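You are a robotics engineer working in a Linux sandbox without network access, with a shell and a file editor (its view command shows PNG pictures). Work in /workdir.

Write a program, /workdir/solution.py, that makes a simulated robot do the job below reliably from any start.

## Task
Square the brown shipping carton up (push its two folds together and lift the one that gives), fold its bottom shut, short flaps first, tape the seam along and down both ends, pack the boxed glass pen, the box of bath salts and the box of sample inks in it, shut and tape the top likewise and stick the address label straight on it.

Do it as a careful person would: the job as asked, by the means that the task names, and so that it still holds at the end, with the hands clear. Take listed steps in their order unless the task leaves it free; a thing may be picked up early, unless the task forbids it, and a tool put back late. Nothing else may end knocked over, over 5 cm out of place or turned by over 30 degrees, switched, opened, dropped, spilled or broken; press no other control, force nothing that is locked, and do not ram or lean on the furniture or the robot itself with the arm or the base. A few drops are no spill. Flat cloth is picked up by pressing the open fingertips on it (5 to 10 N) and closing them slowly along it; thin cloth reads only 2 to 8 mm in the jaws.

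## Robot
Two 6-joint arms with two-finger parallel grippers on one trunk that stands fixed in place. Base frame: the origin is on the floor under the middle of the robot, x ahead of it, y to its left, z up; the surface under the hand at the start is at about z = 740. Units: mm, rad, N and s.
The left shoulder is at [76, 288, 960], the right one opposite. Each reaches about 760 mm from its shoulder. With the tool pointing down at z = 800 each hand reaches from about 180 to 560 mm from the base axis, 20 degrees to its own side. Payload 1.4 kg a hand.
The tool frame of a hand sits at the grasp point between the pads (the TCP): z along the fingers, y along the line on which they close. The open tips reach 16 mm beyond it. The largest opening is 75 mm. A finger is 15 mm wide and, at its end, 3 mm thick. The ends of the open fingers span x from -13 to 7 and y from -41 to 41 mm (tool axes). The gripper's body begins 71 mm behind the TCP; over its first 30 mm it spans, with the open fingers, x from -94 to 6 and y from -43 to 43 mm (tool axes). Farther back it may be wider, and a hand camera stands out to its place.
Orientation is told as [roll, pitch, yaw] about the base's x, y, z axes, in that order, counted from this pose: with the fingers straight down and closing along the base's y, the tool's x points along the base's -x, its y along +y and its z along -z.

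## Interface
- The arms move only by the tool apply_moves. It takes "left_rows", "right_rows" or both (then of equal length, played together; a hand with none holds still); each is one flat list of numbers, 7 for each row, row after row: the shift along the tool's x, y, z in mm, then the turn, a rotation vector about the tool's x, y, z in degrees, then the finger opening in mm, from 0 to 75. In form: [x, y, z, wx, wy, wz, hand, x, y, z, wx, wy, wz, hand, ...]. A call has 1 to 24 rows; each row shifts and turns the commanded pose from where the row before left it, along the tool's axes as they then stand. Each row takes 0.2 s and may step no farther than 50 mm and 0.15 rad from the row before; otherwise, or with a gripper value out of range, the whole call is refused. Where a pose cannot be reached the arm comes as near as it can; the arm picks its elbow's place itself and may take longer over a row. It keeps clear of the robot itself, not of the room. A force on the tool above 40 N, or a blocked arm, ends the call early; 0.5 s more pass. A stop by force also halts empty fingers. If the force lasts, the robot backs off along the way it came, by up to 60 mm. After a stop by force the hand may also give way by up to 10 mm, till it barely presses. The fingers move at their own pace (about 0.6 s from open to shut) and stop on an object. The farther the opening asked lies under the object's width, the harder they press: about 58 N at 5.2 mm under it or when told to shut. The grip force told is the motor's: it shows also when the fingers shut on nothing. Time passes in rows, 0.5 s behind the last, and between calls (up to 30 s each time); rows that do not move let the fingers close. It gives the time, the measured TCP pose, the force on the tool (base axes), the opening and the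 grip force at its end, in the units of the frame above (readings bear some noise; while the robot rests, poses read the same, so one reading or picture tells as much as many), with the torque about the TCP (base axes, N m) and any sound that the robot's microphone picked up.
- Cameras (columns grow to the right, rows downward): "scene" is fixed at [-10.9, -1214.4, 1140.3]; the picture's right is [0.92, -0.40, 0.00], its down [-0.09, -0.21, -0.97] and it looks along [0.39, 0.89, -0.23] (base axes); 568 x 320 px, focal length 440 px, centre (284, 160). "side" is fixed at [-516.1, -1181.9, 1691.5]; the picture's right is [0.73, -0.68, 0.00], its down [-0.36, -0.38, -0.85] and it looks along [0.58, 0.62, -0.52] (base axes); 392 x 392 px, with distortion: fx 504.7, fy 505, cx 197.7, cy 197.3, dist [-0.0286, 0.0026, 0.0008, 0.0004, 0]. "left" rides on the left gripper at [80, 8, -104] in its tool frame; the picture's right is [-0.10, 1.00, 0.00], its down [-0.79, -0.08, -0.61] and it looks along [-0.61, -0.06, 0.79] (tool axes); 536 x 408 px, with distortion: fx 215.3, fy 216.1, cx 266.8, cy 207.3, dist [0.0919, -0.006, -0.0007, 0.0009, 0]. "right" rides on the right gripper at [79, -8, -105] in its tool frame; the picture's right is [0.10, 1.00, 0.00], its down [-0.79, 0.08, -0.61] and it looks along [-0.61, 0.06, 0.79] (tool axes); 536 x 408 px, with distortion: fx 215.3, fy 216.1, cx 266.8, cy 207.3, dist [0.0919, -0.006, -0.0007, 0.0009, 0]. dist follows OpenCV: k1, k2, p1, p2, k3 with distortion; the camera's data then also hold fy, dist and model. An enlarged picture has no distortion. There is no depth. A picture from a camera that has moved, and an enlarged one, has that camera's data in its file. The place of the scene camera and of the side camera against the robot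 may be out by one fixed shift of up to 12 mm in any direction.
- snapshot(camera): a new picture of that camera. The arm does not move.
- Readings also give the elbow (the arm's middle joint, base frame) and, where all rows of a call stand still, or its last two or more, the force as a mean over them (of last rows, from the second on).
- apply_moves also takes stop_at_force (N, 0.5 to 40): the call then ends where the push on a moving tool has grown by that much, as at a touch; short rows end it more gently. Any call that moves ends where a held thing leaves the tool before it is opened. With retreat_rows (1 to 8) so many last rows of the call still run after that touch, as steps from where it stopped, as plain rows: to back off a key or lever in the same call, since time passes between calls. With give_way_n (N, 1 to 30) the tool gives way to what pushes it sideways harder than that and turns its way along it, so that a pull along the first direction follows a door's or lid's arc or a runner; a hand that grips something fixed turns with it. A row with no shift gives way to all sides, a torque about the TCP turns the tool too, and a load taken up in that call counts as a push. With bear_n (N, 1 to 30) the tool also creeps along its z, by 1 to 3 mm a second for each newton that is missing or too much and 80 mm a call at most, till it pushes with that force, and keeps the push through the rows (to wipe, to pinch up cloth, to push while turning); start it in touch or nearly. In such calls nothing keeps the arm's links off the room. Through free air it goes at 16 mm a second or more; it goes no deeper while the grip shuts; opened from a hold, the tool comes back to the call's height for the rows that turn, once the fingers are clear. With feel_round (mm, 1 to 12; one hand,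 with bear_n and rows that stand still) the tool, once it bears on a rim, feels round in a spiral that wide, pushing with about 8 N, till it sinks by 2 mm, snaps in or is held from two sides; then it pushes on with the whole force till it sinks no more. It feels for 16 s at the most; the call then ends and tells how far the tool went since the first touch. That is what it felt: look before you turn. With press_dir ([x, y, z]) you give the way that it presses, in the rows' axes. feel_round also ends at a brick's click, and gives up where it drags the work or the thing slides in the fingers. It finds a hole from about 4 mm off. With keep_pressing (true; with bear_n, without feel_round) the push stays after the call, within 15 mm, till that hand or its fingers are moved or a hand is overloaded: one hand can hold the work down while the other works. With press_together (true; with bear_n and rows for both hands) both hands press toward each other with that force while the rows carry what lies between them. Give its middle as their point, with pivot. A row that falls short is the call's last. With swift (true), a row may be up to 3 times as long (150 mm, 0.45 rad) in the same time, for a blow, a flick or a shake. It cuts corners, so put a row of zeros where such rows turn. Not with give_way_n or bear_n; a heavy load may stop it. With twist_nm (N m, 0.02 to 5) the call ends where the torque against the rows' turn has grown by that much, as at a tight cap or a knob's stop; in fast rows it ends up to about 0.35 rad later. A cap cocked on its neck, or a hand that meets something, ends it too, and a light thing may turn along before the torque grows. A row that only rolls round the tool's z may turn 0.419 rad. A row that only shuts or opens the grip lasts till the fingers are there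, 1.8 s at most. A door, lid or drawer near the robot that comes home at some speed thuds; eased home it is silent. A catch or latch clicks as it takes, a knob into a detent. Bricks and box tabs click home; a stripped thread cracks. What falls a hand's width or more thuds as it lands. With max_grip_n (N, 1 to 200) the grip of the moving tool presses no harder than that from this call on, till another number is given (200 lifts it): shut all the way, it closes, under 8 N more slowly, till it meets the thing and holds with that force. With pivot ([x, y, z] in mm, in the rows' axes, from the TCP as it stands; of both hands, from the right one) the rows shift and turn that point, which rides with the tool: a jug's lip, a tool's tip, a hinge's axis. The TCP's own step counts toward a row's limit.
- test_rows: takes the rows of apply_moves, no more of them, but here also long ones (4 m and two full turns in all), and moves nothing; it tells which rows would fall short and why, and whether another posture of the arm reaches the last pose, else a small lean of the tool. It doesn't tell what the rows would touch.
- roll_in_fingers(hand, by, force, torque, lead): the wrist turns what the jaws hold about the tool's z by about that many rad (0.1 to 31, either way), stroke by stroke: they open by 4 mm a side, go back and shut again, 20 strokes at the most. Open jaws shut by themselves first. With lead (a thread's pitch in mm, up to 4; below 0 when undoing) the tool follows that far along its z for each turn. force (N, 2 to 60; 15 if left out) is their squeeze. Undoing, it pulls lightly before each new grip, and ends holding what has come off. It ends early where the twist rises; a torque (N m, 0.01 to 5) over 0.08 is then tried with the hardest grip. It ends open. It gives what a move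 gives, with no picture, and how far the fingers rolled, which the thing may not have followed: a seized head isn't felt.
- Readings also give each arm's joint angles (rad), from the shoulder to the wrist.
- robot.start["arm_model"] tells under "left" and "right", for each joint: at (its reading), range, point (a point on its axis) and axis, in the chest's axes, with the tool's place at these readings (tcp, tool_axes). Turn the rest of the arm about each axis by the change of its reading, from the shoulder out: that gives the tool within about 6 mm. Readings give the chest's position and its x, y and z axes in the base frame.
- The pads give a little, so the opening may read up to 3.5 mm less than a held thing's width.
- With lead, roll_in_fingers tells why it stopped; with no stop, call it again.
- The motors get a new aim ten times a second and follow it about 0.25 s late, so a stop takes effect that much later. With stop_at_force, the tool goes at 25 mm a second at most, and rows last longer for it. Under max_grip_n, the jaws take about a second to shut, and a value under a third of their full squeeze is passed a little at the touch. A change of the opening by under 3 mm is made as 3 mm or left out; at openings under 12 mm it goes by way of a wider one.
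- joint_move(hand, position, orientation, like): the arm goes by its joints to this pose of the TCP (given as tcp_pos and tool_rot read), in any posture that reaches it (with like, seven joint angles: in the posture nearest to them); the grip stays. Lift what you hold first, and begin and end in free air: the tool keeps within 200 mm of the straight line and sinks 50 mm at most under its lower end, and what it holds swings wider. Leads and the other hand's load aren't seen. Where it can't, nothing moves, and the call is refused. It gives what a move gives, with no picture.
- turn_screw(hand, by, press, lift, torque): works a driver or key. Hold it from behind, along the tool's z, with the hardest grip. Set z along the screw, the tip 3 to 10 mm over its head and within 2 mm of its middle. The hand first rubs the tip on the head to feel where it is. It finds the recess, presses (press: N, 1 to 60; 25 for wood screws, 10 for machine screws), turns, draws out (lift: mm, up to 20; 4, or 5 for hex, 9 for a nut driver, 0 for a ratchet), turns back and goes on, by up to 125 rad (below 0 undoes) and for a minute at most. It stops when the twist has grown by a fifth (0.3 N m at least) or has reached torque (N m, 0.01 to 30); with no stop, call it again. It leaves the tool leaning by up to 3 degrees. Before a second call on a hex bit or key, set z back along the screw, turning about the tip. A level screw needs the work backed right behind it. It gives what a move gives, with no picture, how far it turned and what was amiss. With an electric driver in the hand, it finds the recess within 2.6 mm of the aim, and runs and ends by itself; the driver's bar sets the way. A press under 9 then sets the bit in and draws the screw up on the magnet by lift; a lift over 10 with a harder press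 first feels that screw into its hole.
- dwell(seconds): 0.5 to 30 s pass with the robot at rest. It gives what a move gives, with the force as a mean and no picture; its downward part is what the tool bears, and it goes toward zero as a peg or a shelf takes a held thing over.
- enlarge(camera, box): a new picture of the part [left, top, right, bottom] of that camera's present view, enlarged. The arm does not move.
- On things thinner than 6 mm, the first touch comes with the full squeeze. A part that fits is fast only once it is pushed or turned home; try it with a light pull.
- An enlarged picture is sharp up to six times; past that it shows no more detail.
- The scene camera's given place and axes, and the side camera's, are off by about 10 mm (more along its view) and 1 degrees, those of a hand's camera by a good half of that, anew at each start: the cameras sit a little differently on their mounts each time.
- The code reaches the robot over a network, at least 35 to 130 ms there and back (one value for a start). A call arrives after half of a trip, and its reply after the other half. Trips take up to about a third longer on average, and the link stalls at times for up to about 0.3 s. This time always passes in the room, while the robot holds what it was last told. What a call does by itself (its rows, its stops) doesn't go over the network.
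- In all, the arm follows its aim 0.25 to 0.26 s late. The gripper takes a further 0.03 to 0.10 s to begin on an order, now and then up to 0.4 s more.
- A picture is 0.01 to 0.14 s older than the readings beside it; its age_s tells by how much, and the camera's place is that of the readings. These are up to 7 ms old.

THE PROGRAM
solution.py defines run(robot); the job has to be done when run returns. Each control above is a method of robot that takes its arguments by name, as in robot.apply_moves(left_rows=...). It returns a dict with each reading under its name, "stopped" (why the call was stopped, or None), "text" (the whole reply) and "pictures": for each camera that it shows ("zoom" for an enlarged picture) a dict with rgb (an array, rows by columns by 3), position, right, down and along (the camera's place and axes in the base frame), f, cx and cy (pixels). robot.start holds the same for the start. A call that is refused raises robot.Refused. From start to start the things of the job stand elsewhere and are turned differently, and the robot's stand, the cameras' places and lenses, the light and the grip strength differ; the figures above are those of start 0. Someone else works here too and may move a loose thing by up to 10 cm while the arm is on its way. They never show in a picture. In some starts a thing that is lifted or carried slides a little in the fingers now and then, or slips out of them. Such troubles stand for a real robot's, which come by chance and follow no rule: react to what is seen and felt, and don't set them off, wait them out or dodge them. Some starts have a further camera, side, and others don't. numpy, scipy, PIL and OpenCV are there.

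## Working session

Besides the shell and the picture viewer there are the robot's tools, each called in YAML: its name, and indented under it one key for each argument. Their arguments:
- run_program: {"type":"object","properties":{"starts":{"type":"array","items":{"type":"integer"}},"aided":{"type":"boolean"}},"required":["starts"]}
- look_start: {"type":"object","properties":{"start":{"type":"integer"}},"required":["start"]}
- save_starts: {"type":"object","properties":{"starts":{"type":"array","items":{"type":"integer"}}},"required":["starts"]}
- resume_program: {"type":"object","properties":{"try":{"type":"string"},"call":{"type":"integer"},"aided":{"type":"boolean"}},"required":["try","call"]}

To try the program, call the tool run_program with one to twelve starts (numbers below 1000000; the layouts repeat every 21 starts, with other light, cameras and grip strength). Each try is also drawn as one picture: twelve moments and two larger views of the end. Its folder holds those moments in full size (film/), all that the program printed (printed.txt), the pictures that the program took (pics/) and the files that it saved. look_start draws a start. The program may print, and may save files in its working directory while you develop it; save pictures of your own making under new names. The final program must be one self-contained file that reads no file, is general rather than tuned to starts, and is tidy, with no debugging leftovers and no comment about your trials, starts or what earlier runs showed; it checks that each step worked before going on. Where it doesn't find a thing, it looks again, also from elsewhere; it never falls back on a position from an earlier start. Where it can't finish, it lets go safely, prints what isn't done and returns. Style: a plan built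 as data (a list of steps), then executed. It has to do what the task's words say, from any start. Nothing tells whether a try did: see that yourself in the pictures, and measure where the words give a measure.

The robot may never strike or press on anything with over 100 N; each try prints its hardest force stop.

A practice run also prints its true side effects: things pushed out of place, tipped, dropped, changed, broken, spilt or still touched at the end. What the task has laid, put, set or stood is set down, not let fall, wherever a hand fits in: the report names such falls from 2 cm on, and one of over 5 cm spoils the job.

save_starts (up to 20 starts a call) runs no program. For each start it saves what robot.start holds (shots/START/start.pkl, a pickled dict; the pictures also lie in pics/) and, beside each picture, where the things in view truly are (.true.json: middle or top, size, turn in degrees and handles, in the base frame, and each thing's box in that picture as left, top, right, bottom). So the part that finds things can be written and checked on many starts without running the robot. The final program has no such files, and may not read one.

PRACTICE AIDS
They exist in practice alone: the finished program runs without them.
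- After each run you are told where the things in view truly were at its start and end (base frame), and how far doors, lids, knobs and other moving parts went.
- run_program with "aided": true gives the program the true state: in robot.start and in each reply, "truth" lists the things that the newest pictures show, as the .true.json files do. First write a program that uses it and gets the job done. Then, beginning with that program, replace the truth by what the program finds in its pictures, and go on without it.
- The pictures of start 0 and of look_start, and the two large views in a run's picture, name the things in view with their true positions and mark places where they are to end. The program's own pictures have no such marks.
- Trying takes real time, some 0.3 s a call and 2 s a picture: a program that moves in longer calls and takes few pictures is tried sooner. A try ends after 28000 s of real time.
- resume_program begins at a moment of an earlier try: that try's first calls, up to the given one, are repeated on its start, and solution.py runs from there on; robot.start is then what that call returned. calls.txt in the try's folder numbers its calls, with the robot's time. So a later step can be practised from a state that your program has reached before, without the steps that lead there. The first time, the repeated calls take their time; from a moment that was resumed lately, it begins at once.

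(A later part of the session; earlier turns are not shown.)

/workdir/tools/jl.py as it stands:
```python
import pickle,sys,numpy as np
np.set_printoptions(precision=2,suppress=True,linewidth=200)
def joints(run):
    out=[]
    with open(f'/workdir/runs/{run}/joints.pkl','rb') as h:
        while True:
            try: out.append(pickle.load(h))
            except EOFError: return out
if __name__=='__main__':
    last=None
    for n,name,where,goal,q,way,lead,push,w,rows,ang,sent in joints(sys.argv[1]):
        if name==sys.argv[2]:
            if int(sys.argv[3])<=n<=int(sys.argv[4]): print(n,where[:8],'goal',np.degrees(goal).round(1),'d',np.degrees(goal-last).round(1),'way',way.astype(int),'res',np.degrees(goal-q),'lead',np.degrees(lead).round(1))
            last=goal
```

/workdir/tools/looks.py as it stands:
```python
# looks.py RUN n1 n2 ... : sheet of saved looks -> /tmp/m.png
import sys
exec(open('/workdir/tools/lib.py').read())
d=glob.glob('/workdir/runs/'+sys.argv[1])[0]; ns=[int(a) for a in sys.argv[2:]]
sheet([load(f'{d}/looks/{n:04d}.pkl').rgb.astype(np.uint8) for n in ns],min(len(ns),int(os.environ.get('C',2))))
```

```bash
cd /workdir && sed -n '/^31[6-9] \|^32[0-2] \|^34[2-9] \|^35[0-9] /p' runs/087_start30/trace.txt | cut -c1-260 | head -50; ls runs/087_start30 runs/087_start30/looks | head -60 | tr '\n' ' '
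```

```text
316 581s +1.3 straight><lambda>>_ | l [517 -80 977] e[ 6.   5.4 -3.3] 1.1d L0.0 F[20  2  3] w0 | r [ 456 -135  927] e[ 2.7  1.1 -2.5] 0.6d L0.0 F[-6 -6 14] w0 
317 582s +5.0 straight><lambda>>_ | l [511 -86 973] e[ 5.2  4.  -3.4] 1.5d L0.0 F[1 6 2] w0 | r [ 455 -135  927] e[ 2.5  1.  -2.6] 0.6d L0.0 F[-5 -5 16] w0 
318 583s +1.2 straight><lambda>>_ | l [506 -93 967] e[ 3.7  0.3 -5. ] 1.4d L0.0 F[8 6 4] w0 | r [ 455 -136  927] e[ 1.7 -0.3 -2.6] 0.9d L0.0 F[-5 -6 14] w0 
319 584s +1.3 straight><lambda>>_ | l [ 459 -115  960] e[-39.2 -17.8  -7.6] 7.3d L0.0 F[2 0 4] w0 | r [ 458 -133  927] e[ 5.3  2.9 -3. ] 0.8d L0.0 F[-6 -4 12] w0 
320 585s +1.3 straight><lambda>>_ | l [ 462 -112  957] e[-35.6 -15.3  -9.9] 7.0d L0.0 F[-8  3  1] w0 | r [ 459 -132  927] e[ 6.2  4.1 -2.6] 0.9d L0.0 F[-3 -4 12] w0 
321 586s +1.2 straight><lambda>>_ | l [ 467 -109  962] e[-30.8 -12.   -5.4] 6.2d L0.0 F[-5  1  1] w0 | r [ 462 -130  927] e[ 8.6  5.6 -2.9] 1.4d L0.0 F[-4 -4 11] w0 
322 587s +1.1 straight><lambda>>_ | l [ 472 -105  967] e[-26.5  -8.4   0.1] 5.5d L0.0 F[-5  2  1] w0 | r [ 463 -129  927] e[ 9.7  6.8 -3.3] 1.7d L0.0 F[-4 -3 11] w0 
342 612s +1.2 straight><lambda>>_ | l [ 471 -118  931] e[-16.1 -11.7  -2.1] 3.3d L0.0 F[-8  2  5] w0 | r [ 462 -131  926] e[ 8.7  5.2 -4. ] 1.3d L0.0 F[ 0 -1 12] w0 
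343 614s +3.0 work_along><lambda>>_ 
344 616s +1.7 straight><lambda>>_ | l [ 470 -117  941] e[-18.7 -12.6  -2. ] 4.1d L0.0 F[-3 -2  0] w0 | r [ 461 -132  937] e[ 8.8  5.2 -2. ] 1.5d L0.0 F[0 2 1] w0 
345 617s +1.2 straight><lambda>>_ | l [ 485 -108  957] e[-6.4 -4.7  4.5] 1.9d L0.0 F[-9  4  2] w0 | r [ 449 -137  943] e[-0.9  0.8 -6. ] 0.8d L0.0 F[7 2 1] w0 
346 618s +1.1 straight><lambda>>_ | l [ 491 -103  961] e[-4.1 -3.1 -0.4] 1.3d L0.0 F[-12   4   0] w0 | r [ 448 -141  956] e[ 1.2  0.6 -2.2] 0.2d L0.0 F[7 2 2] w0 
347 619s +1.5 straight><lambda>>_ | l [500 -98 973] e[ 0.2 -2.9  3.6] 1.4d L0.0 F[-9  2  0] w0 | r [ 442 -145  965] e[-0.1  0.6 -1.4] 0.1d L0.0 F[ 0  1 -1] w0 
348 620s +0.8 straight><lambda>>_ | l [508 -88 982] e[ 1.1  1.5 -6.9] 0.6d L0.0 F[-14   4  -2] w0 | r [ 433 -151  984] e[-1.7  1.  -3. ] 0.6d L0.0 F[-3  2 -3] w0 
349 625s +5.2 travel><lambda>>_ | l [484  53 983] e[-0.8 -2.   0.9] 1.7d L0.0 F[7 0 2] w0 
350 0s +0.7 look><lambda>>_ | l [484  53 983] e[-0.8 -2.   0.9] 1.7d L0.0 F[7 0 2] w0 
351 628s +3.5 travel><lambda>>_ | r [ 361 -292  997] e[-0.   1.6 -1.7] 0.5d L0.0 F[2 1 0] w0 
352 0s +0.7 look><lambda>>_ | r [ 361 -292  997] e[-0.   1.6 -1.7] 0.5d L0.0 F[2 1 0] w0 
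353 632s +3.1 travel><lambda>>_ | l [ 470   45 1031] e[-0.7 -0.6  3.1] 0.6d L0.0 F[-10   1  -4] w0 
354 0s +0.6 look><lambda>>_ | l [ 470   45 1031] e[-0.7 -0.6  3.1] 0.6d L0.0 F[-10   1  -4] w0 
355 633s +0.8 travel><lambda>>_ | r [ 360 -311 1037] e[ 0.   1.8 -2.3] 0.5d L0.0 F[ 1 -3  0] w0 
356 0s +0.6 look><lambda>>_ | r [ 360 -311 1037] e[ 0.   1.8 -2.3] 0.5d L0.0 F[ 1 -3  0] w0 
357 638s +2.5 travel><lambda>>_ | l [ 369  -15 1091] e[ 0.7  1.1 -0.2] 0.2d L0.0 F[-5  4 -7] w0 
358 0s +0.6 look><lambda>>_ | l [ 369  -15 1091] e[ 0.7  1.1 -0.2] 0.2d L0.0 F[-5  4 -7] w0 
359 639s +0.7 travel><lambda>>_ | r [ 332 -313 1036] e[ 0.9  2.3 -1.3] 0.4d L0.0 F[ 1 -1  1] w0 
runs/087_start30: calls.txt cases ck_0070_s3.pkl ck_0070_s4.pkl ck_0121_s5.pkl ck_0146_s6.pkl ck_0165_s7.pkl ck_0184_s8.pkl ck_0202_s9.pkl ck_0215_s10.pkl ck_0263_s11.pkl ck_0360_s12.pkl ck_0620_s13.pkl ck_0669_s14.pkl ck_0721_s15.pkl ck_0797_s16.pkl ck_0849_s17.pkl ck_0905_s18.pkl ck_0992_s19.pkl ck_1072_s20.pkl ck_1148_s21.pkl ck_1148_s22.pkl ck_1170_s23.pkl ck_1172_s24.pkl film film.png joints.pkl log.txt looks pics printed.txt solution.py trace.txt  runs/087_start30/looks: 0001.pkl 0002.pkl 0003.pkl 0004.pkl 0008.pkl 0011.pkl 0014.pkl 0017.pkl 0019.pkl 0021.pkl 0024.pkl 0027.pkl 0030.pkl 0034.pkl 0036.pkl 0039.pkl 0041.pkl 0044.pkl 0047.pkl 0049.pkl 0051.pkl 0053.pkl 0056.pkl 0058.pkl 
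```

```bash
cd /workdir && python3 tools/looks.py 087_start30 350 352 354 356 && python3 tools/jl.py 087_start30 left 346 353; sed -n 345,352p runs/087_start30/calls.txt | cut -c1-200
```

```text
346 straight goal [30.2 41.9 68.3 19.  43.7 -7.7] d [ -3.    1.6  -0.7  -2.8 -11.1  -3.9] way [-1  1 -1 -1 -1 -1] res [-0.21 -0.16 -0.21  0.43  1.11 -0.26] lead [ 0. -0. -0.  0.  0.  0.]
347 straight goal [ 27.9  43.6  67.9  15.7  32.9 -19. ] d [ -2.4   1.6  -0.4  -3.3 -10.9 -11.3] way [-1  1 -1 -1 -1 -1] res [-0.04 -0.37  0.63  0.71  1.02 -0.15] lead [ 0. -0. -0.  0.  0.  0.]
348 straight goal [ 26.9  44.2  62.   21.8  32.1 -20.1] d [-1.   0.7 -5.9  6.2 -0.8 -1.1] way [-1  1 -1  1 -1 -1] res [ 0.24 -0.59 -0.38  0.4   0.29 -0.  ] lead [ 0. -0. -0.  0.  0.  0.]
349 travel>< goal [ 8.1 47.2 66.5 63.6 24.8 74.6] d [-18.8   3.    4.5  41.8  -7.3  94.7] way [-1  1  1  1 -1  1] res [-0.14 -0.48 -0.07 -0.01  1.48 -0.22] lead [0. 0. 0. 0. 0. 0.]
353 travel>< goal [11.8 37.8 60.7 69.3 41.3 73. ] d [ 3.7 -9.3 -5.7  5.6 16.5 -1.5] way [ 1 -1 -1  1  1 -1] res [-0.07  0.26  0.17 -0.06  0.13  0.23] lead [0. 0. 0. 0. 0. 0.]
345 616.7 s apply_moves
346 617.8 s apply_moves
347 619.0 s apply_moves
348 619.8 s apply_moves
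349 625.0 s apply_moves
350 625.1 s snapshot
351 628.4 s apply_moves
352 628.5 s snapshot
```

View /tmp/m.png

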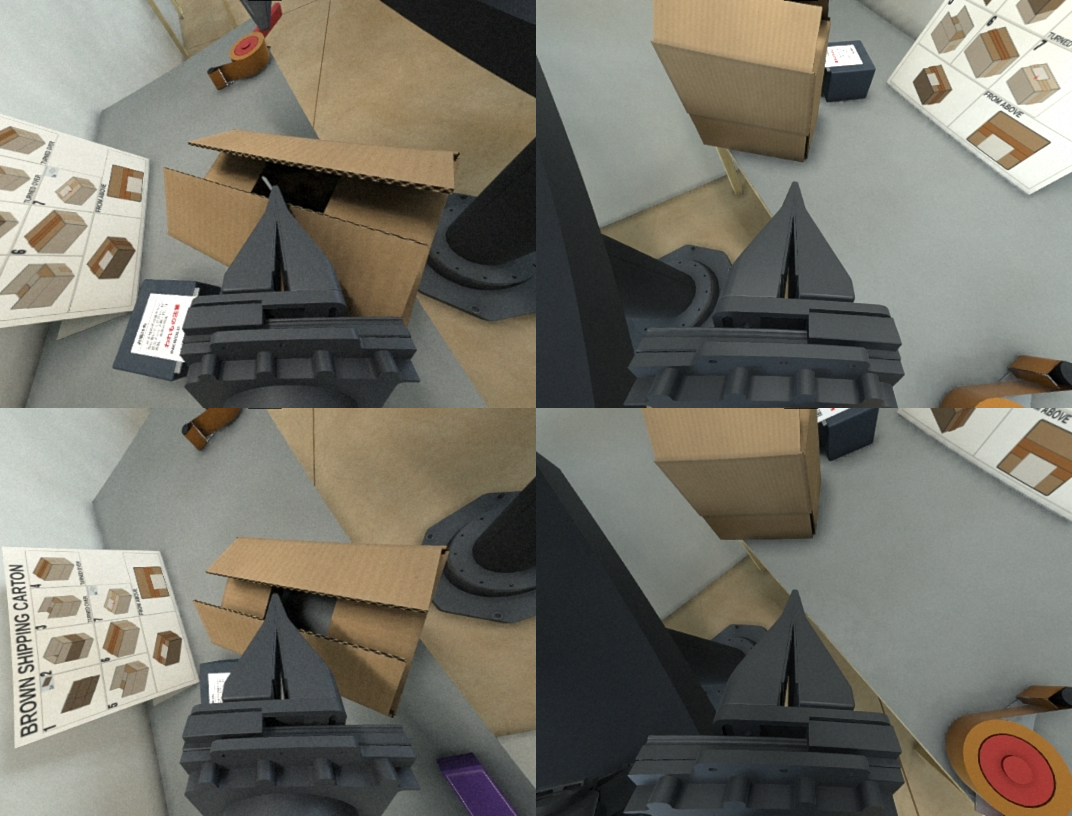

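```bash
cd /workdir && cat src/rig.py
```

```text
# ----------------------------------------------------------------------------------------------------------------------
# Moving and looking
# ----------------------------------------------------------------------------------------------------------------------

TRUNK = [Box(pose(), [-200, -420, 740], [164, 420, 885]), Box(pose(), [-120, -55, 800], [0, 55, 1800])]
PARKED = {"left": np.array([0.12, -0.3, 1.95, 1.15, 1.57, 0]), "right": np.array([-0.4, -0.2, 1.9, 1.2, 1.57, 0])}
JOINT_WEIGHTS = np.array([1.0, 1, 0.8, 0.5, 0.4, 0.25])
FADING = 0.025                                                    # the turn of a joint, in rad, after which its correction is stale
Way = namedtuple("Way", "poses qs picks cost")


def joint_line(a, b, step=0.04):
    return np.linspace(a, b, 2 + int(np.abs(b - a).max() / step))[1:]


def between(ours, theirs):
    """For rows of two sets of balls, how near they come to each other."""
    (a, a_radii), (b, b_radii) = ours, theirs
    squares = (a ** 2).sum(-1)[:, :, None] + (b ** 2).sum(-1)[:, None] - 2 * a @ b.transpose(0, 2, 1)
    return (np.sqrt(np.maximum(squares, 0)) - a_radii[:, None] - b_radii).min(axis=(1, 2))


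class Rig:
    """Both arms, their cameras and the things that they must keep clear of."""

    def __init__(self, robot):
        self.robot = robot
        self.left, self.right = self.arms = [Arm(name, robot.start) for name in HANDS]
        self.obstacles, self.heard = {}, ""
        self.squeeze = 0.0                                        # mm by which plans may cut into their safety margins
        self.wariness = 0.0                                       # mm that the robot's guard has wanted between the arms beyond them
        self.random = np.random.default_rng(0)

    def other(self, arm):
        return self.right if arm is self.left else self.left

    def besides(self, *names):
        """The boxes of all obstacles but these."""
        return [box for name, boxes in self.obstacles.items() if name not in names for box in boxes]

    @contextmanager
    def without(self, *names, **instead):
        """For planning, lets these obstacles be gone for a while, and others be there instead."""
        obstacles, self.obstacles = self.obstacles, {name: boxes for name, boxes in self.obstacles.items() if name not in names} | instead
        try:
            yield
        finally:
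            self.obstacles = obstacles

    def call(self, name, **arguments):
        try:
            reply = getattr(self.robot, name)(**arguments)
        except self.robot.Refused as refusal:
            raise Trouble(f"the robot refused {name}: {refusal}") from refusal
        self.heard += " ".join(re.findall(r"heard:.*", reply["text"]))
        if "left_tcp_pos" in reply:
            for arm in self.arms:
                arm.read(reply)
        return reply

    def look(self, arm, at=None, span=None):
        """A picture of the hand's camera, or one enlarged to so many mm around a point."""
        if at is None:
            picture = Picture(self.call("snapshot", camera=arm.name)["pictures"][arm.name])
        else:
            seen = apply(inv(arm.tool @ arm.camera), at)
            (u, v), half = arm.lens.project(seen)[0], np.clip(arm.lens.focal[0] * span / 2 / seen[2], 34, 200)
            u, v = np.clip(u, 1.3 * half, arm.lens.width - 1.3 * half), np.clip(v, half, arm.lens.height - half)
            box = [int(k) for k in (u - 1.3 * half, v - half, u + 1.3 * half, v + half)]
            picture = Picture(self.call("enlarge", camera=arm.name, box=box)["pictures"]["zoom"])
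        return self.placed(arm, picture)

    def watch(self, arm, points, distances, elevations=(35, 80), bearings=(-180, 180)):
        """A picture of these points, from a free posture that shows them well.

        Distances, elevations and bearings are the ranges in which the camera may be, from the points' middle."""
        middle, other = np.mean(points, axis=0), self.other(arm)
        far, up, about, roll, above = self.random.uniform(*np.transpose([distances, elevations, bearings, (-180, 180), (5, 28)]), (3000, 5)).T
        eyes = middle + far[:, None] * (spun(Z, np.radians(about)) @ spun(Y, -np.radians(up)))[..., 0]
        tools = arm.aimed(eyes, middle, roll, above)
        qs, slack = arm.chain.inverse(tools)
        qs, cameras = qs[slack > 0.05], tools[slack > 0.05] @ arm.camera
        seen = (points - cameras[:, None, :3, 3]) @ cameras[:, :3, :3]
        lens = arm.lens
        lens.hidden = arm.own_mask(lens)
        shown = lens.clear(lens.project(seen.reshape(-1, 3))).reshape(seen.shape[:2]) & (seen[..., 2] > 15)
        centres, radii = other.balls(other.goal)
        balls = (centres - cameras[:, None, :3, 3]) @ cameras[:, :3, :3]
        shown &= ((balls ** 2).sum(axis=2)[:, None] - np.maximum(unit(seen) @ balls.swapaxes(1, 2), 0) ** 2 > radii ** 2).all(axis=2)
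        costs = np.linalg.norm((qs - arm.goal) * JOINT_WEIGHTS, axis=1) - 10 * shown.mean(axis=1) + far[slack > 0.05] / 300
        qs = qs[np.argsort(costs)[:150]]
        for q in qs[self.clearance(arm, qs) > 25][:3] if len(qs) else ():
            try:
                self.travel(arm, q)
                return self.look(arm)
            except Trouble:
                continue
        return self.look(arm)

    def placed(self, arm, picture):
        picture.arm, picture.bent, picture.tool = arm, arm.bent, arm.tool
        picture.frame, other = picture.tool @ arm.camera, self.other(arm)
        ours, theirs = (np.column_stack([centres[0], radii]) for centres, radii in (arm.balls(arm.q), other.balls(other.q)))
        picture.cover(arm.own_mask(picture), np.vstack([ours[:9], theirs]))
        grey = picture.find_grey()
        picture.grey = arm.grey = arm.grey if grey is None else grey
        return picture

    def play(self, paths, pushes=None, **options):
        """Moves arms through rows of joint angles, together. Tells whether they went all the way."""
        count, pushes = max(len(path) for path in paths.values()), pushes or {}
        rows, states = {arm: [] for arm in paths}, {arm: [(arm.sent, arm.goal, arm.push)] for arm in paths}
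        for k in range(count):
            aims = {}
            for arm, path in paths.items():
                q = path[min(k, len(path) - 1)]
                arm.way = np.where(np.abs(q - arm.goal) > 1e-3, np.sign(q - arm.goal), arm.way)
                arm.lead = arm.lead * np.exp(-np.abs(q - arm.goal) / FADING)
                if arm in pushes:
                    arm.push = pushes[arm][min(k, len(pushes[arm]) - 1)]
                arm.goal, aims[arm] = q, arm.aim(q)
            parts = 1 + int(max(max(np.divide(gap(arm.sent, aims[arm]), (49, 8.4))) for arm in paths))
            for arm in paths:
                start = arm.sent
                for part in range(parts):
                    aim = blend(start, aims[arm], (part + 1) / parts)
                    step, arm.sent = inv(arm.sent) @ aim, aim
                    rows[arm].append([*step[:3, 3], *np.degrees(logm(step[:3, :3])), arm.grip])
                    states[arm].append((arm.sent, arm.goal, arm.push))
        for done in range(0, len(next(iter(rows.values()))), 24):
            batch = {arm.name + "_rows": np.ravel(rows[arm][done:done + 24]).tolist() for arm in paths}
            reply = self.call("apply_moves", **batch, **options)
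            cut_short = reply["stopped"] or "out of reach" in reply["text"]
            if cut_short:
                self.take_stock(reply, {arm: states[arm][done:] for arm in paths})
            if any(arm.has_lost_load() for arm in paths):
                raise Trouble("a hand has lost what it held")
            if cut_short:
                return False
        return True

    def take_stock(self, reply, states):
        """Works out what the arms are commanded to after a call that has ended early. The states are those between its rows."""
        shortfalls = re.findall(r"(left|right) hand out of reach\D*(\d+).*?short by ([\d.]+) mm and ([\d.]+) rad", reply["text"])
        self.wariness += 6 * ("other arm" in reply["text"])
        for arm in states:
            arm.resume()
            arm.adrift = True
            for hand, row, distance, angle in () if reply["stopped"] else sorted(shortfalls, key=lambda fall: fall[0] == arm.name)[-1:]:
                (before, _, _), (after, _, _) = states[arm][int(row) - 1:int(row) + 1]
                missing = np.dot([float(distance), np.degrees(float(angle))], [1, 5]) / (np.dot(gap(before, after), [1, 5]) + 1e-6)
                arm.sent = blend(after, before, min(missing, 1) * (hand == arm.name))

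    def align(self, arm):
        """Commands the arm's pose outright, so that the steps of further rows start from a known one."""
        aim = arm.aim(arm.goal)
        angles = Rotation.from_matrix(aim[:3, :3] @ DOWN.T).as_euler("xyz")
        with suppress(Trouble):
            self.call("joint_move", hand=arm.name, position=aim[:3, 3].tolist(), orientation=angles.tolist(), like=np.insert(arm.angles, 2, 0).tolist())
            arm.sent, arm.adrift = aim, False

    def settle(self, *arms, within=2.0, at=TIP, rounds=3):
        """Corrects the aims until the tools have come to where they are wanted. Tells whether nothing is in their way."""
        for _ in range(rounds):
            before = {arm: (arm.lag(at), arm.lead) for arm in arms
                      if max(np.linalg.norm(arm.lag(at)), gap(arm.tool, arm.target)[1] / 0.7) > within}
            if not before:
                break
            for arm in before:
                error = arm.goal - arm.q
                error[np.abs(error) < 2e-3] = 0
                arm.lead = np.clip(arm.lead + np.where(error * arm.way < 0, 0.5, 0.8) * error, -0.35, 0.35)
                arm.way = np.where(error != 0, np.sign(error), arm.way)
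            self.play({arm: [arm.goal] for arm in before})
            if any(lag @ lag > 25 and arm.lag(at) @ lag > 0.75 * lag @ lag for arm, (lag, _) in before.items()):
                for arm, (_, lead) in before.items():
                    arm.lead = lead
                return False
        return True

    def fingers(self, openings, **options):
        """Opens or shuts fingers, and waits till they are at rest."""
        for arm, opening in openings.items():
            arm.grip = float(opening)
        for _ in range(3):
            before = {arm: arm.width for arm in openings}
            self.play({arm: [arm.goal] * 3 for arm in openings}, **options)
            if all(min(abs(arm.width - arm.grip), 4 * abs(arm.width - before[arm])) < 3 for arm in openings):
                break

    def straight(self, goals, thrusts=None, step=25.0, degrees=6.0, rows=1, at=TIP, **options):
        """Moves tools together along straight lines, each to a pose or through a list of poses.

        Thrusts are the forces with which the point "at" of a tool shall push when it gets to these poses."""
        point = {arm: pose(at[arm] if isinstance(at, dict) else at) for arm in goals}
        keys = {arm: np.array([arm.target, *np.reshape(poses, (-1, 4, 4))]) @ point[arm] for arm, poses in goals.items()}
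        count = len(next(iter(keys.values()))) - 1
        marks = [k + (part + 1) / parts for k in range(count)
                 for parts in [max(rows, *(len(line(poses[k:k + 2], step, degrees)) for poses in keys.values()))]
                 for part in range(parts)]
        paths, pushes = {}, {}
        for arm, poses in keys.items():
            legs = [int(np.ceil(mark)) - 1 for mark in marks]
            paths[arm] = arm.follow([blend(poses[k], poses[k + 1], mark - k) for k, mark in zip(legs, marks)] @ inv(point[arm]))
            if paths[arm] is None:
                raise Trouble(f"the {arm.name} arm cannot follow its way")
            forces = np.vstack([arm.thrust, np.broadcast_to((thrusts or {}).get(arm, np.zeros(3)), (count, 3))])
            pushes[arm] = [arm.bend_for(q, forces[k] + (mark - k) * (forces[k + 1] - forces[k]), point[arm][:3, 3])
                           for q, k, mark in zip(paths[arm], legs, marks)]
            arm.thrust = forces[-1]
        if not self.play(paths, pushes, **options):
            raise Trouble("a move has been stopped short")

    def clearance(self, arm, qs, ignore=(), grip=None, other=None, touched=(), thrust=None):
        """For rows of joint angles, how near the arm and its load come to anything.

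        The other arm counts where it stands, or at the given angles; ignore names obstacles, "table" or "arm".
        The touched boxes count as well, but not for the fingertips, which push with the given thrust."""
        centres, radii = arm.balls(qs, grip)
        room = np.full(len(centres), 200.0)
        if "table" not in ignore:
            room = np.minimum(room, (centres[..., 2] - radii - TABLE).min(axis=1))
        for box in TRUNK:
            room = np.minimum(room, (box.distance(centres[:, 4:]) - radii[4:]).min(axis=1))
        if room.min() < 30:
            hand, sizes = arm.commanded_balls(qs, grip)
            room = np.minimum(room, (TRUNK[0].distance(hand[:, len(arm.link_of):]) - sizes[len(arm.link_of):]).min(axis=1) - 3)
        shoulder = np.linalg.norm(centres[:, 15:, None] - centres[:, None, :4], axis=-1) - radii[15:, None] - radii[:4]
        room = np.minimum(room, shoulder.min(axis=(1, 2)) - 10)
        for box in self.besides(*ignore):
            room = np.minimum(room, (box.distance(centres) - radii).min(axis=1))
        for box in touched:
            apart = box.distance(centres[:, :-8]) - radii[:-8]
            room = np.minimum(room, (apart + np.where(radii[:-8] < 8.5, 8, 0)).min(axis=1))
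        if "arm" not in ignore:
            partner = self.other(arm)
            room = np.minimum(room, between((centres, radii), partner.balls(partner.goal if other is None else other)) - 8)
            theirs = partner.commanded_balls((partner.goal if other is None else other) + partner.push)
            for aims in [qs] if thrust is None else [qs, qs + arm.bend_for(qs, thrust)]:
                room = np.minimum(room, between(arm.commanded_balls(aims, grip), theirs) - self.wariness)
        return room

    def plan(self, arm, layers, costs=0.0, links=None, touched=None, others=None, room=5.0, **scene):
        """Finds the best row of poses, one out of each layer, or None.

        Links tell which choice may follow which (True: only the same one); else any that differs little may. For each
        layer, touched gives boxes that only the fingertips may come near, and others the other arm's angles."""
        layers = np.asarray(layers)
        qs, slack = (a.reshape(layers.shape[:2] + a.shape[1:]) for a in arm.chain.inverse(layers))
        price = np.where(slack > 0, costs + 60 * np.maximum(0.3 - slack, 0) ** 2, np.inf)
        alive, totals, parents = [], None, []
        for k in range(len(layers)):
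            here = np.flatnonzero(np.isfinite(price[k]))
            if k and len(here):
                allowed = here[:, None] == alive[-1] if links is True else np.ones((len(here), len(totals)), bool)
                to, of = np.nonzero(allowed if np.ndim(links) < 2 else links[np.ix_(here, alive[-1])])
                steps, ways = np.abs(qs[k, here[to]] - qs[k - 1, alive[-1][of]]), np.full(allowed.shape, np.inf)
                ways[to, of] = np.where(steps.max(axis=1) < 0.9, totals[of] + 6 * (steps ** 2).sum(axis=1), np.inf)
                here, ways = (a[np.isfinite(ways).any(axis=1)] for a in (here, ways))
            if not len(here):
                return None
            free = self.clearance(arm, qs[k, here], other=None if others is None else others[k],
                                  touched=touched[k] if touched else (), **scene)
            good = free >= room - self.squeeze
            if not good.any():
                return None
            totals = price[k, here[good]] + 0.01 * np.maximum(25 - free[good], 0) ** 2
            if k:
                totals += ways[good].min(axis=1)
                parents.append(ways[good].argmin(axis=1))
            alive.append(here[good])
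        picks = [np.argmin(totals)]
        for parent in parents[::-1]:
            picks.insert(0, parent[picks[0]])
        picks = [options[pick] for options, pick in zip(alive, picks)]
        rows = np.arange(len(layers))
        return Way(layers[rows, picks], qs[rows, picks], picks, totals.min())

    def choose(self, arm, ways, costs=0.0, **options):
        """The best of several rows of poses, or None."""
        return self.plan(arm, np.swapaxes(ways, 0, 1), np.divide(costs, len(ways[0])), True, **options)

    def plan_both(self, wishes):
        """Ways for both arms that keep clear of each other, or None. The wishes are the arguments of plan."""
        best = None
        for leader, follower in (self.arms, self.arms[::-1]):
            one = self.plan(leader, **{**wishes[leader], "ignore": (*wishes[leader].get("ignore", ()), "arm")})
            if one is None:
                return None
            with leader.supposing(grip=wishes[leader]["grip"]):
                two = self.plan(follower, **wishes[follower], others=one.qs)
            if two is not None and (best is None or one.cost + two.cost < sum(way.cost for way in best.values())):
                best = {leader: one, follower: two}
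        return best

    def route(self, arm, goal, ignore=(), margin=22.0):
        """A way through free air from where the arm stands to these joint angles, or None."""
        start = arm.goal
        ends = np.array([start, goal])
        near_ends = np.minimum(self.clearance(arm, ends, ignore) - 2, margin)
        weight = JOINT_WEIGHTS

        def free(a, b):
            qs = joint_line(a, b)
            away = np.abs((qs[:, None] - ends) * weight).sum(axis=2)
            return (self.clearance(arm, qs, ignore) >= np.minimum(margin, (near_ends + 40 * away).min(axis=1))).all()

        def grow(tree, towards, reach):
            nodes, parents = tree
            k = np.argmin((((np.array(nodes) - towards) * weight) ** 2).sum(axis=1))
            distance = np.linalg.norm((towards - nodes[k]) * weight)
            new = nodes[k] + (towards - nodes[k]) * min(1, reach / max(distance, 1e-9))
            if not free(nodes[k], new):
                return None
            nodes.append(new)
            parents.append(k)
            return new

        def branch(tree):
            k, nodes = len(tree[0]) - 1, []
            while k >= 0:
                nodes.append(tree[0][k])
                k = tree[1][k]
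            return nodes

        way = [start, goal] if free(start, goal) else None
        trees = [([start], [-1]), ([goal], [-1])]
        for n in range(1500):
            if way:
                break
            towards = start + (goal - start) * self.random.random() + self.random.normal(0, 0.25 + n / 1200, 6) / np.sqrt(weight)
            new = grow(trees[n % 2], np.clip(towards, arm.chain.low, arm.chain.high), self.random.uniform(0.08, 0.5))
            if new is not None and grow(trees[1 - n % 2], new, 9) is not None:
                way = branch(trees[0])[::-1] + branch(trees[1])[1:]
        if not way:
            return None
        if len(way) > 2:
            way = [start] + [q for a, b in zip(way, way[1:]) for q in joint_line(a, b, 0.2)]
            for _ in range(40):
                i, j = np.sort(self.random.integers(0, len(way), 2))
                if j > i + 1 and free(way[i], way[j]):
                    way = way[:i + 1] + list(joint_line(way[i], way[j], 0.2)) + way[j + 1:]
        return np.array([q for a, b in zip(way, way[1:]) for q in joint_line(a, b, 0.02)])

    def travel(self, arm, goal, ignore=(), pace=1.0):
        """Takes the arm through free air to a pose or to joint angles."""
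        if np.ndim(goal) == 2:
            (goal,), (slack,) = arm.chain.inverse(goal)
            if slack < -0.03:
                raise Trouble(f"a pose is out of the {arm.name} arm's reach")
        for _ in range(3):
            way = self.route(arm, goal, ignore)
            if way is None:
                break
            tools = arm.chain.motions(np.vstack([arm.goal, way]))[:, 5] @ arm.chain.tool
            lengths = [max(np.divide(gap(a, b), (38, 6.8))) for a, b in zip(tools, tools[1:])]
            lengths = np.maximum(lengths, np.abs(np.diff(np.vstack([arm.goal, way]), axis=0)).max(axis=1) / 0.16) / pace
            marks = np.r_[0, np.cumsum(lengths)]
            stops = np.linspace(0, marks[-1], 2 + int(marks[-1]))[1:]
            rows = np.column_stack([np.interp(stops, marks, column) for column in np.vstack([arm.goal, way]).T])
            arm.relax()
            if self.play({arm: rows}):
                if arm.adrift or np.linalg.norm(arm.lag()) > 15:
                    self.align(arm)
                return
            self.withdraw(arm)
        raise Trouble(f"the {arm.name} arm finds no free way")

    def park(self, arm):
        """Takes an arm out of the way."""
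        if np.abs(arm.goal - PARKED[arm.name]).max() > 0.1:
            arm.adrift = True
            self.travel(arm, PARKED[arm.name])

    def gather(self, goals):
        """Takes the arms to their joint angles, first the one that the other leaves more room for."""
        def room(arm):
            return between(arm.balls(joint_line(arm.goal, goals[arm])), self.other(arm).balls(self.other(arm).goal)).min()
        order = sorted(goals, key=room, reverse=True)
        if len(order) > 1 and room(order[0]) < 35:
            self.park(order[1])
        for arm in order:
            self.travel(arm, goals[arm])

    def withdraw(self, arm):
        """Ends all pushing, and backs the hand off from what it may touch."""
        arm.goal, arm.adrift = np.clip(arm.q, arm.chain.low, arm.chain.high), True
        arm.relax()
        self.align(arm)
        self.play({arm: [arm.goal] * 2})
        if self.clearance(arm, arm.goal)[0] < 20:
            back = -arm.target[:3, 2]
            ways = [line([arm.target, shifted(arm.target, 45 * unit(way))], 15) for way in (back, back + Z, Z, back + 0.3 * Z + arm.side * Y)]
            ways = [qs for qs in map(arm.follow, ways) if qs is not None]
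            if ways:
                self.play({arm: max(ways, key=lambda qs: self.clearance(arm, qs).sum())})
```

```bash
cd /workdir && grep -n "PRINT\|BAD\|taped\|STEP\|relook\|grasp" runs/087_start28/log.txt | cut -c1-190 | sed -n 1,200p | grep -v "STEP [0-9] " | tail -62; ls runs/087_start28/looks | tr '\n' ' ' | grep -o "09[0-9][0-9]" | tr '\n' ' '
```

```text
180:407 683s STEP 12 tape the bottom
188:426 720s   relook 1 tape gun [ 358.7 -680.8] 23 err [-1.3 -0.6  2.5] -0.5 tilt 0 
189:436 729s   grasp0 tape gun [-1.  -0.4 -1.2] [-0.  -1.9 -0.3] w 21.8 true-old [ 1.5  2.  -1.3] 0
190:438 731s   grasp tape gun [-0.2 -0.1 -1.3] [-0.1 -1.1 -0. ] w 21.8 true-old [ 0.6  0.8 -1. ] 0
191:441 739s   grasp tape gun [-0.1  0.3 -0.9] [-0.1  0.1  0. ] w 21.8 true-old [0.6 0.2 0.1] 92
219:483 809s   grasp tape gun [-0.4 -0.  -1.4] [-0.  -1.5 -0.2] w 21.8 true-old [ 0.8  1.7 -1.4] 0
220:490 816s   relook 1 tape gun [ 354.3 -676.8] 22 err [-2.5 -0.1  2.5] -0.5 tilt 0 
223:500 832s   taped True
226:500 832s STEP 13 stand the carton upright
250:550 938s STEP 14 pack the pen
260:572 978s   relook 0 pen [336.4 276.5] 90 err [57.1 -3.6 -0.2] -0.4 tilt 0 BAD
262:576 981s   relook 0 pen [335.9 220.4] 90 err [ 1.  -2.4 -1.3] -0.6 tilt 0 
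263:580 984s   relook 1 pen [336.7 220.8] 90 err [ 1.4 -3.2 -0.1] -0.4 tilt 0 
264:589 994s   grasp0 pen [-5.8  1.6  3.1] [-0.   0.6 -0. ] w 42.9 true-old [-1.2 -1.4  1.2] 0
265:592 997s   grasp pen [-2.7 -0.   0.5] [0.  0.2 0. ] w 42.9 true-old [-0.5  0.8 -0. ] 0
266:597 1003s   relook 0 pen [336.8 107.3] 135 err [ 0.7 -2.   0.6] -0.7 tilt 0 
267:605 1015s   relook 1 pen [335.6 106.4] 135 err [ 1.  -0.6  0.3] -0.5 tilt 0 
268:616 1026s   grasp0 pen [ 0.  -0.7  3.2] [0.  1.4 0.2] w 42.8 true-old [ 0.3 -2.   0.9] 0
269:620 1035s   grasp pen [-0.   0.2 -0.5] [0.  0.4 0. ] w 42.8 true-old [-0.7  1.   0.9] 30
274:626 1047s STEP 15 pack the bath salts
277:638 1065s   relook 1 bath salts [656.9 299.1] 30 err [ 5.5 -0.3 -0.6] -0.1 tilt 0 
278:645 1073s   grasp0 bath salts [0.3 0.3 1.7] [-0.1  1.5  0.1] w 54.2 true-old [-5.5 -1.4  1.3] 0
279:648 1078s   grasp bath salts [-0.3 -0.2 -0.7] [-0.1 -0.7  0. ] w 54.2 true-old [-3.1  1.2  0.3] 0
280:653 1083s   relook 1 bath salts [335.8  83.5] -30 err [ 3.   0.7 -1.4] 0.2 tilt 0 
281:659 1093s   relook 1 bath salts [334.2  84.2] -30 err [ 1.3  0.5 -1.5] -0.1 tilt 0 
282:665 1100s   grasp0 bath salts [1.  2.2 0.8] [-0.   1.2 -0. ] w 54.1 true-old [-0.4  2.3  1.9] 0
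283:669 1109s   grasp bath salts [ 0.5  0.4 -1. ] [-0.1  0.3  0. ] w 54.1 true-old [-3.2 -2.6  0.8] 25
288:675 1121s STEP 16 pack the inks
291:684 1135s   relook 1 inks [483.3 306.7] -180 err [-4.4 -3.1 -0.9] -0.3 tilt 0 
292:695 1146s   grasp0 inks [-1.3 -0.3  2.1] [-0.   1.1 -0.1] w 51.1 true-old [-4.4 -2.1  2.1] 0
293:698 1150s   grasp inks [-0.  0.  0.] [ 0.  -0.  -0.2] w 51.1 true-old [-4.4 -1.5  0.7] 1
294:706 1158s   relook 1 inks [337.4  62.4] -180 err [-1.7 -1.  -0.7] -0.4 tilt 0 
295:713 1168s   relook 1 inks [336.8  63.4] -180 err [-1.1 -2.1 -2.4] -0.2 tilt 0 
296:723 1178s   grasp0 inks [-1.1  2.5  0.4] [-0.1  0.7  0.2] w 51.2 true-old [-1.1  1.   3.7] 0
297:726 1183s   grasp inks [-0.4 -0.   0.6] [-0.  -0.1  0.1] w 51.2 true-old [-3.8  2.4  2.5] 20
302:734 1195s STEP 17 fold the short flaps of the top
338:784 1262s STEP 18 fold the long flaps of the top
392:859 1373s STEP 19 tape the top
393:867 1385s   relook 1 tape gun [ 355.2 -676.7] 22 err [-1.6 -0.3  2.4] -0.3 tilt 0 
394:874 1392s   grasp0 tape gun [-0.5 -0.3 -1.5] [-0.1 -2.5 -0.3] w 21.8 true-old [ 1.9  0.9 -1.1] 0
395:876 1394s   grasp tape gun [-0.3  0.2 -2.2] [ 0.  -1.9 -0.1] w 21.8 true-old [ 1.3  0.5 -2. ] 0
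396:879 1401s   grasp tape gun [-0.4  0.5 -1.5] [-0.2 -0.3  0.3] w 21.8 true-old [ 1.6  0.4 -2.2] 90
421:921 1471s   grasp tape gun [ 0.1  0.3 -1.5] [-0.1 -0.8  0.2] w 21.8 true-old [ 1.6  1.3 -3.5] 3
422:929 1479s   relook 1 tape gun [ 355.  -675.4] 21 err [-2.1 -0.9  3. ] -0.2 tilt 0 
425:941 1491s   taped False
428:953 1505s   relook 1 tape gun [ 354.4 -676.1] 21 err [-2.9 -1.3  3. ] -0.4 tilt 0 
429:961 1512s   grasp0 tape gun [ 1.1 -0.8 -1.5] [-0.1 -2.1 -0.5] w 21.8 true-old [ 1.8  3.2 -1.7] 0
430:963 1514s   grasp tape gun [-0.6 -0.1 -1.4] [-0.1 -1.4  0.1] w 21.8 true-old [ 2.2  2.9 -2. ] 1
431:966 1522s   grasp tape gun [-0.7  0.5 -1.5] [-0. -1. -0.] w 21.8 true-old [ 2.3 -1.9 -1.3] 92
459:1008 1593s   grasp tape gun [ 0.1  0.5 -2.3] [ 0.1 -1.1  0. ] w 21.8 true-old [ 1.9  3.6 -2.5] 0
460:1014 1599s   relook 1 tape gun [ 354.3 -672.8] 20 err [-1.6 -0.5  2.4] -0.3 tilt 0 
463:1022 1609s   taped True
466:1022 1609s STEP 20 stick the label on
467:1027 1618s   relook 1 label [615.6 -30.4] 1 err [ 1.5 -0.2 -0.7] 0.0 tilt 0 
484:1097 1723s STEP 21 set down what the hands hold
487:1097 1723s STEP 22 put the tape gun back
488:1102 1735s   relook 1 tape gun [ 358.  -671.7] 21 err [ 2.2 -0.8 -0.1] 0.2 tilt 0 
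489:1110 1742s   grasp0 tape gun [-0.8 -1.1  0.4] [-0.2 -0.4 -0.1] w 21.8 true-old [-0.8 -1.1  1.3] 0
490:1113 1745s   grasp tape gun [-0.2  0.   0.3] [-0.  -0.1  0. ] w 21.8 true-old [-2.4 -1.   1.6] 1
491:1120 1752s   relook 1 tape gun [ 489.9 -667.5] -2 err [-0.7 -1.   1. ] 0.7 tilt 0 
494:1120 1752s STEP 23 take the hands clear
497:1122 1756s PRINT Done.
0921 0929 0931 0933 0935 0937 0939 0941 0943 0945 0953 0961 0963 0966 
```

```bash
cd /workdir && cat src/carrying.py
```

```text
# ----------------------------------------------------------------------------------------------------------------------
# Taking things and setting them down
# ----------------------------------------------------------------------------------------------------------------------

HOVER = 60 * Z


def load_of(thing, grasp):
    return dict(held=moved(inv(grasp), thing.balls()), middle=inv(grasp)[:3, 3], weight=thing.weight, thickness=thing.width)


class Carrying:
    """Takes things and sets them down."""

    def __init__(self, rig, sight):
        self.rig, self.sight, self.loads, self.lost = rig, sight, {}, []

    def rate(self, arm, thing, frames, grasps, spare=16):
        """For each frame of the thing and each grasp, how awkward it is to take it there or to set it down."""
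        tools = np.reshape(frames, (-1, 1, 4, 4)) @ np.reshape(grasps, (-1, 4, 4))
        costs, other = np.zeros(tools.shape[:2]), self.rig.other(arm)
        scene = dict(ignore=(thing.name, "table", "arm"), grip=min(thing.width + spare, 75), touched=[TABLE_TOP, other.hand_box(PARKED[other.name], 12)])
        for above in (0 * Z, HOVER):
            qs, slack = arm.chain.inverse(pose(above) @ tools)
            free = np.full(len(qs), -1.0)
            if (slack > 0).any():
                free[slack > 0] = self.rig.clearance(arm, qs[slack > 0], **scene)
            costs += np.where(free > 2, 60 * np.maximum(0.3 - slack, 0) ** 2 + 0.01 * np.maximum(25 - free, 0) ** 2, np.inf).reshape(costs.shape)
        return costs

    def room_at(self, thing, frames):
        """For frames of a thing, how far it would be from all others; below 0 where it would not lie safely on the table."""
        balls, frames = thing.balls(), np.array(frames)
        centres = balls[:, :3] @ frames[:, :3, :3].transpose(0, 2, 1) + frames[:, None, :3, 3]
        room = np.min([(box.distance(centres) - balls[:, 3]).min(axis=1) for box in self.rig.besides(thing.name) + TRUNK], axis=0)
        return np.where(self.sight.on_table(frames[:, :3, 3], 40) & (self.sight.on_table(centres, 5).mean(axis=1) > 0.75), room, -50)

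    def plan_move(self, arm, thing, grasps, grasp_costs, spots, spot_costs):
        """The best grasp with which to take the thing to one of these spots, and that spot; or None."""
        here = self.rate(arm, thing, thing.frame, grasps)[0] + grasp_costs
        usable = np.argsort(here)[:min(np.isfinite(here).sum(), 16)]
        room, spots = self.room_at(thing, spots), np.array(spots)
        spot_costs = np.where(room > 10, spot_costs + 0.005 * np.maximum(45 - room, 0) ** 2, np.inf)
        free = np.argsort(spot_costs)[:min(np.isfinite(spot_costs).sum(), 600)]
        if not len(usable) or not len(free):
            return None
        costs = self.rate(arm, thing, spots[free], np.array(grasps)[usable]) + here[usable] + spot_costs[free, None]
        spot, grasp = np.unravel_index(costs.argmin(), costs.shape)
        return (grasps[usable[grasp]], spots[free[spot]]) if np.isfinite(costs.min()) else None

    def hover(self, arm, thing, grasp):
        """Takes the open hand over the thing, and follows it till two looks agree on where it lies."""
        rig = self.rig
        for _ in range(5):
            spare = first((spare if np.isfinite(self.rate(arm, thing, thing.frame, grasp, spare)) else None for spare in (34, 24, 16)),
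                          f"the {thing.name} no longer lies as the grasp needs it")
            rig.fingers({arm: min(thing.width + spare, 75)})
            rig.travel(arm, pose(HOVER) @ thing.frame @ grasp)
            rig.settle(arm)
            if self.sight.relook(arm, thing):
                return
        raise Trouble(f"the {thing.name} does not stay where it is seen")

    def take(self, arm, thing, grasp):
        rig = self.rig
        rig.park(rig.other(arm))
        self.hover(arm, thing, grasp)
        at, opening = thing.frame @ grasp, arm.grip
        thing.home = thing.frame if thing.home is None else thing.home
        rig.straight({arm: [shifted(at, 0.7 * HOVER), shifted(at, 12 * Z)]}, step=15)
        if rig.settle(arm):
            rig.straight({arm: at}, rows=2)
            rig.settle(arm, within=1.5)
            rig.fingers({arm: 0}, max_grip_n=thing.squeeze)
        if arm.grip or abs(arm.width + 1 - thing.width) > 5:
            rig.fingers({arm: opening}, max_grip_n=200)
            rig.straight({arm: shifted(at, HOVER)})
            self.sight.relook(arm, thing)
            raise Trouble(f"the hand has missed the {thing.name}")
        self.hold(arm, thing, inv(thing.frame) @ arm.tool)
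        thing.seen_grasp = None
        thing.seen_grasp = self.sight.grasp_of(arm, thing)
        rig.straight({arm: shifted(at, HOVER)}, step=12)

    def hold(self, arm, thing, grasp):
        self.loads[arm], thing.grasp = thing, grasp
        self.rig.obstacles.pop(thing.name, None)
        vars(arm).update(load_of(thing, grasp))

    def regard(self, arm):
        """Looks whether the load has slid in the fingers, and tells so."""
        thing = self.loads[arm]
        seen = None if thing.seen_grasp is None else self.sight.grasp_of(arm, thing)
        if seen is None or np.less(gap(seen, thing.seen_grasp), (2.5, 1.5)).all():
            return False
        self.hold(arm, thing, thing.grasp @ inv(thing.seen_grasp) @ seen)
        thing.seen_grasp = seen
        return True

    def let_go(self, arm, spare):
        arm.unload()
        arm.relax()
        self.rig.fingers({arm: min(self.loads.pop(arm).width + spare, 75)}, max_grip_n=200)

    def set_down(self, arm, frame):
        rig, thing = self.rig, self.loads[arm]
        rig.travel(arm, pose(HOVER) @ frame @ thing.grasp)
        self.regard(arm)
        at = frame @ thing.grasp
        rig.straight({arm: [shifted(at, 0.8 * HOVER), shifted(at, 8 * Z)]}, step=15)
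        rig.settle(arm)
        rig.straight({arm: at}, {arm: -(thing.weight + 1) * Z}, rows=4, at=arm.middle)
        self.let_go(arm, 20)
        self.sight.place(thing, frame)
        rig.straight({arm: shifted(at, HOVER)}, step=15)
        self.sight.relook(arm, thing)

    def move(self, arm, thing, *choices):
        """Takes a thing to one of many spots, and tells whether it can. The choices are the arguments of plan_move."""
        plan = self.plan_move(arm, thing, *choices)
        if plan:
            self.take(arm, thing, plan[0])
            self.set_down(arm, plan[1])
        return bool(plan)

    def plan_drag(self, arm, thing, grasps, grasp_costs):
        """The way of the fingertips that drag a box by its top to where the hand can take it, or None."""
        shifts = np.mgrid[-150:61:30, -120:121:30, 0:1].reshape(3, -1).T
        frames = np.array([shifted(thing.frame, shift) for shift in shifts])
        costs = (self.rate(arm, thing, frames, grasps, 34) + grasp_costs).min(axis=1) + np.linalg.norm(shifts, axis=1) / 20
        for k in np.argsort(costs)[:np.isfinite(costs).sum()]:
            stages = [thing.frame, *line([thing.frame, frames[k]])]
            room, tops = self.room_at(thing, stages), [apply(stage, thing.size / 2 * Z) for stage in stages]
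            points = np.array([tops[0] + 25 * Z, *tops, tops[-1] + 25 * Z])
            way = room.min() >= min(room[0], 3) and self.rig.plan(arm, **fingertip_layers(points, np.tile(Z, (len(points), 1)), 40),
                                                                  grip=0, ignore=(thing.name, "arm"), room=3)
            if way:
                return way
        return None

    def drag(self, arm, thing, grasps, grasp_costs):
        rig = self.rig
        rig.park(rig.other(arm))
        self.sight.inspect(arm, thing)
        way = first([self.plan_drag(arm, thing, grasps, grasp_costs)], f"the hand cannot get at the {thing.name}")
        shift = way.poses[-1, :3, 3] - way.poses[0, :3, 3]
        rig.fingers({arm: 0})
        rig.travel(arm, way.qs[0])
        rig.settle(arm)
        rig.straight({arm: way.poses[[1, 1]]}, {arm: [0 * Z, -4 * Z]}, rows=3)
        rig.straight({arm: way.poses[2:-1]}, {arm: 2 * unit(shift + 1e-6) - 4 * Z}, step=8)
        self.sight.place(thing, shifted(thing.frame, shift))
        rig.straight({arm: way.poses[-2:]}, rows=3)
        self.sight.inspect(arm, thing)

    def recover(self):
        """Backs the hands off. Sets down what they hold where they took it, and finds what has slipped out of them."""
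        rig = self.rig
        rig.call("dwell", seconds=1)
        for arm, thing in list(self.loads.items()):
            if arm.has_lost_load():
                self.let_go(arm, 75)
                self.lost.append(thing)
                thing.frame = thing.lying(*arm.tool[:2, 3], 0)
        for arm in rig.arms:
            rig.withdraw(arm)
        for arm, thing in list(self.loads.items()):
            self.set_down(arm, thing.frame)
        while self.lost:
            self.sight.search(self.lost[0])
            self.lost.pop(0)
```

```bash
cd /workdir && sed -n '/STEP 4/,/STEP 5/p' runs/087_start28/log.txt | cut -c1-170 | head -50; python3 tools/looks.py 087_start28 935 937 939 941 943 945
```

```text
52 109s STEP 4 move the goods out of the way
60 148s   relook 1 inks [637.6 117.7] 91 err [-2.1 -5.6  2. ] 0.0 tilt 0 
70 158s   relook 1 inks [640.9 119. ] 91 err [-1.9 -4.9  0.3] -1.1 tilt 0 
70 158s PRINT move the goods out of the way: the hand has missed the inks @ clear_goods>move_goods>move>take
81 168s   relook 1 inks [640.8 117.7] 91 err [-3.2 -4.7  1.2] -1.1 tilt 0 
93 181s   relook 1 inks [643.5 118.4] 91 err [-2.5 -5.5  1.6] -0.9 tilt 0 
93 181s PRINT move the goods out of the way: the hand has missed the inks @ clear_goods>move_goods>move>take
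104 190s   relook 1 inks [643.2 116.9] 91 err [-3.9 -5.1  2.1] -0.4 tilt 0 
114 200s   grasp0 inks unseen w 55.4 true-old [-4.   2.6  1.4] 6
124 212s   relook 0 inks [483.8 305.4] -179 err [-4.8 -1.8 -2. ] 0.3 tilt 0 
128 219s   relook 1 pen [379.2  35.3] 68 err [ 0.8 -1.5  0.1] 0.3 tilt 0 
135 228s   grasp0 pen [-5.  -1.3  2.3] [-0.1 -0.1  0. ] w 42.8 true-old [-3.6 -0.2  1. ] 0
138 232s   grasp pen [-3.8 -0.2  0.8] [-0.   0.5  0.2] w 42.8 true-old [-3.8 -3.4  0.3] 0
143 237s   relook 1 pen [354.3 278.5] 90 err [ 2.2 -2.4 -0.3] -0.4 tilt 0 
147 244s   relook 1 bath salts [512.2 -36.4] 12 err [ 3.8 -1.6  0.8] 0.0 tilt 0 
155 252s   grasp0 bath salts [ 0.3 -0.1  0.8] [ 0.  -0.8 -0.1] w 54.2 true-old [-3.7  1.7 -0.2] 0
158 257s   grasp bath salts [ 0.4 -0.   0.3] [ 0.   0.7 -0. ] w 54.2 true-old [-5.9  1.1 -0.1] 1
164 264s   relook 1 bath salts [656.5 298.4] 30 err [ 4.8 -0.7 -1.9] -0.1 tilt 0 
164 264s   end True cpu4
164 264s CHECKPOINT s5
164 264s STEP 5 lay the tape gun ready
```

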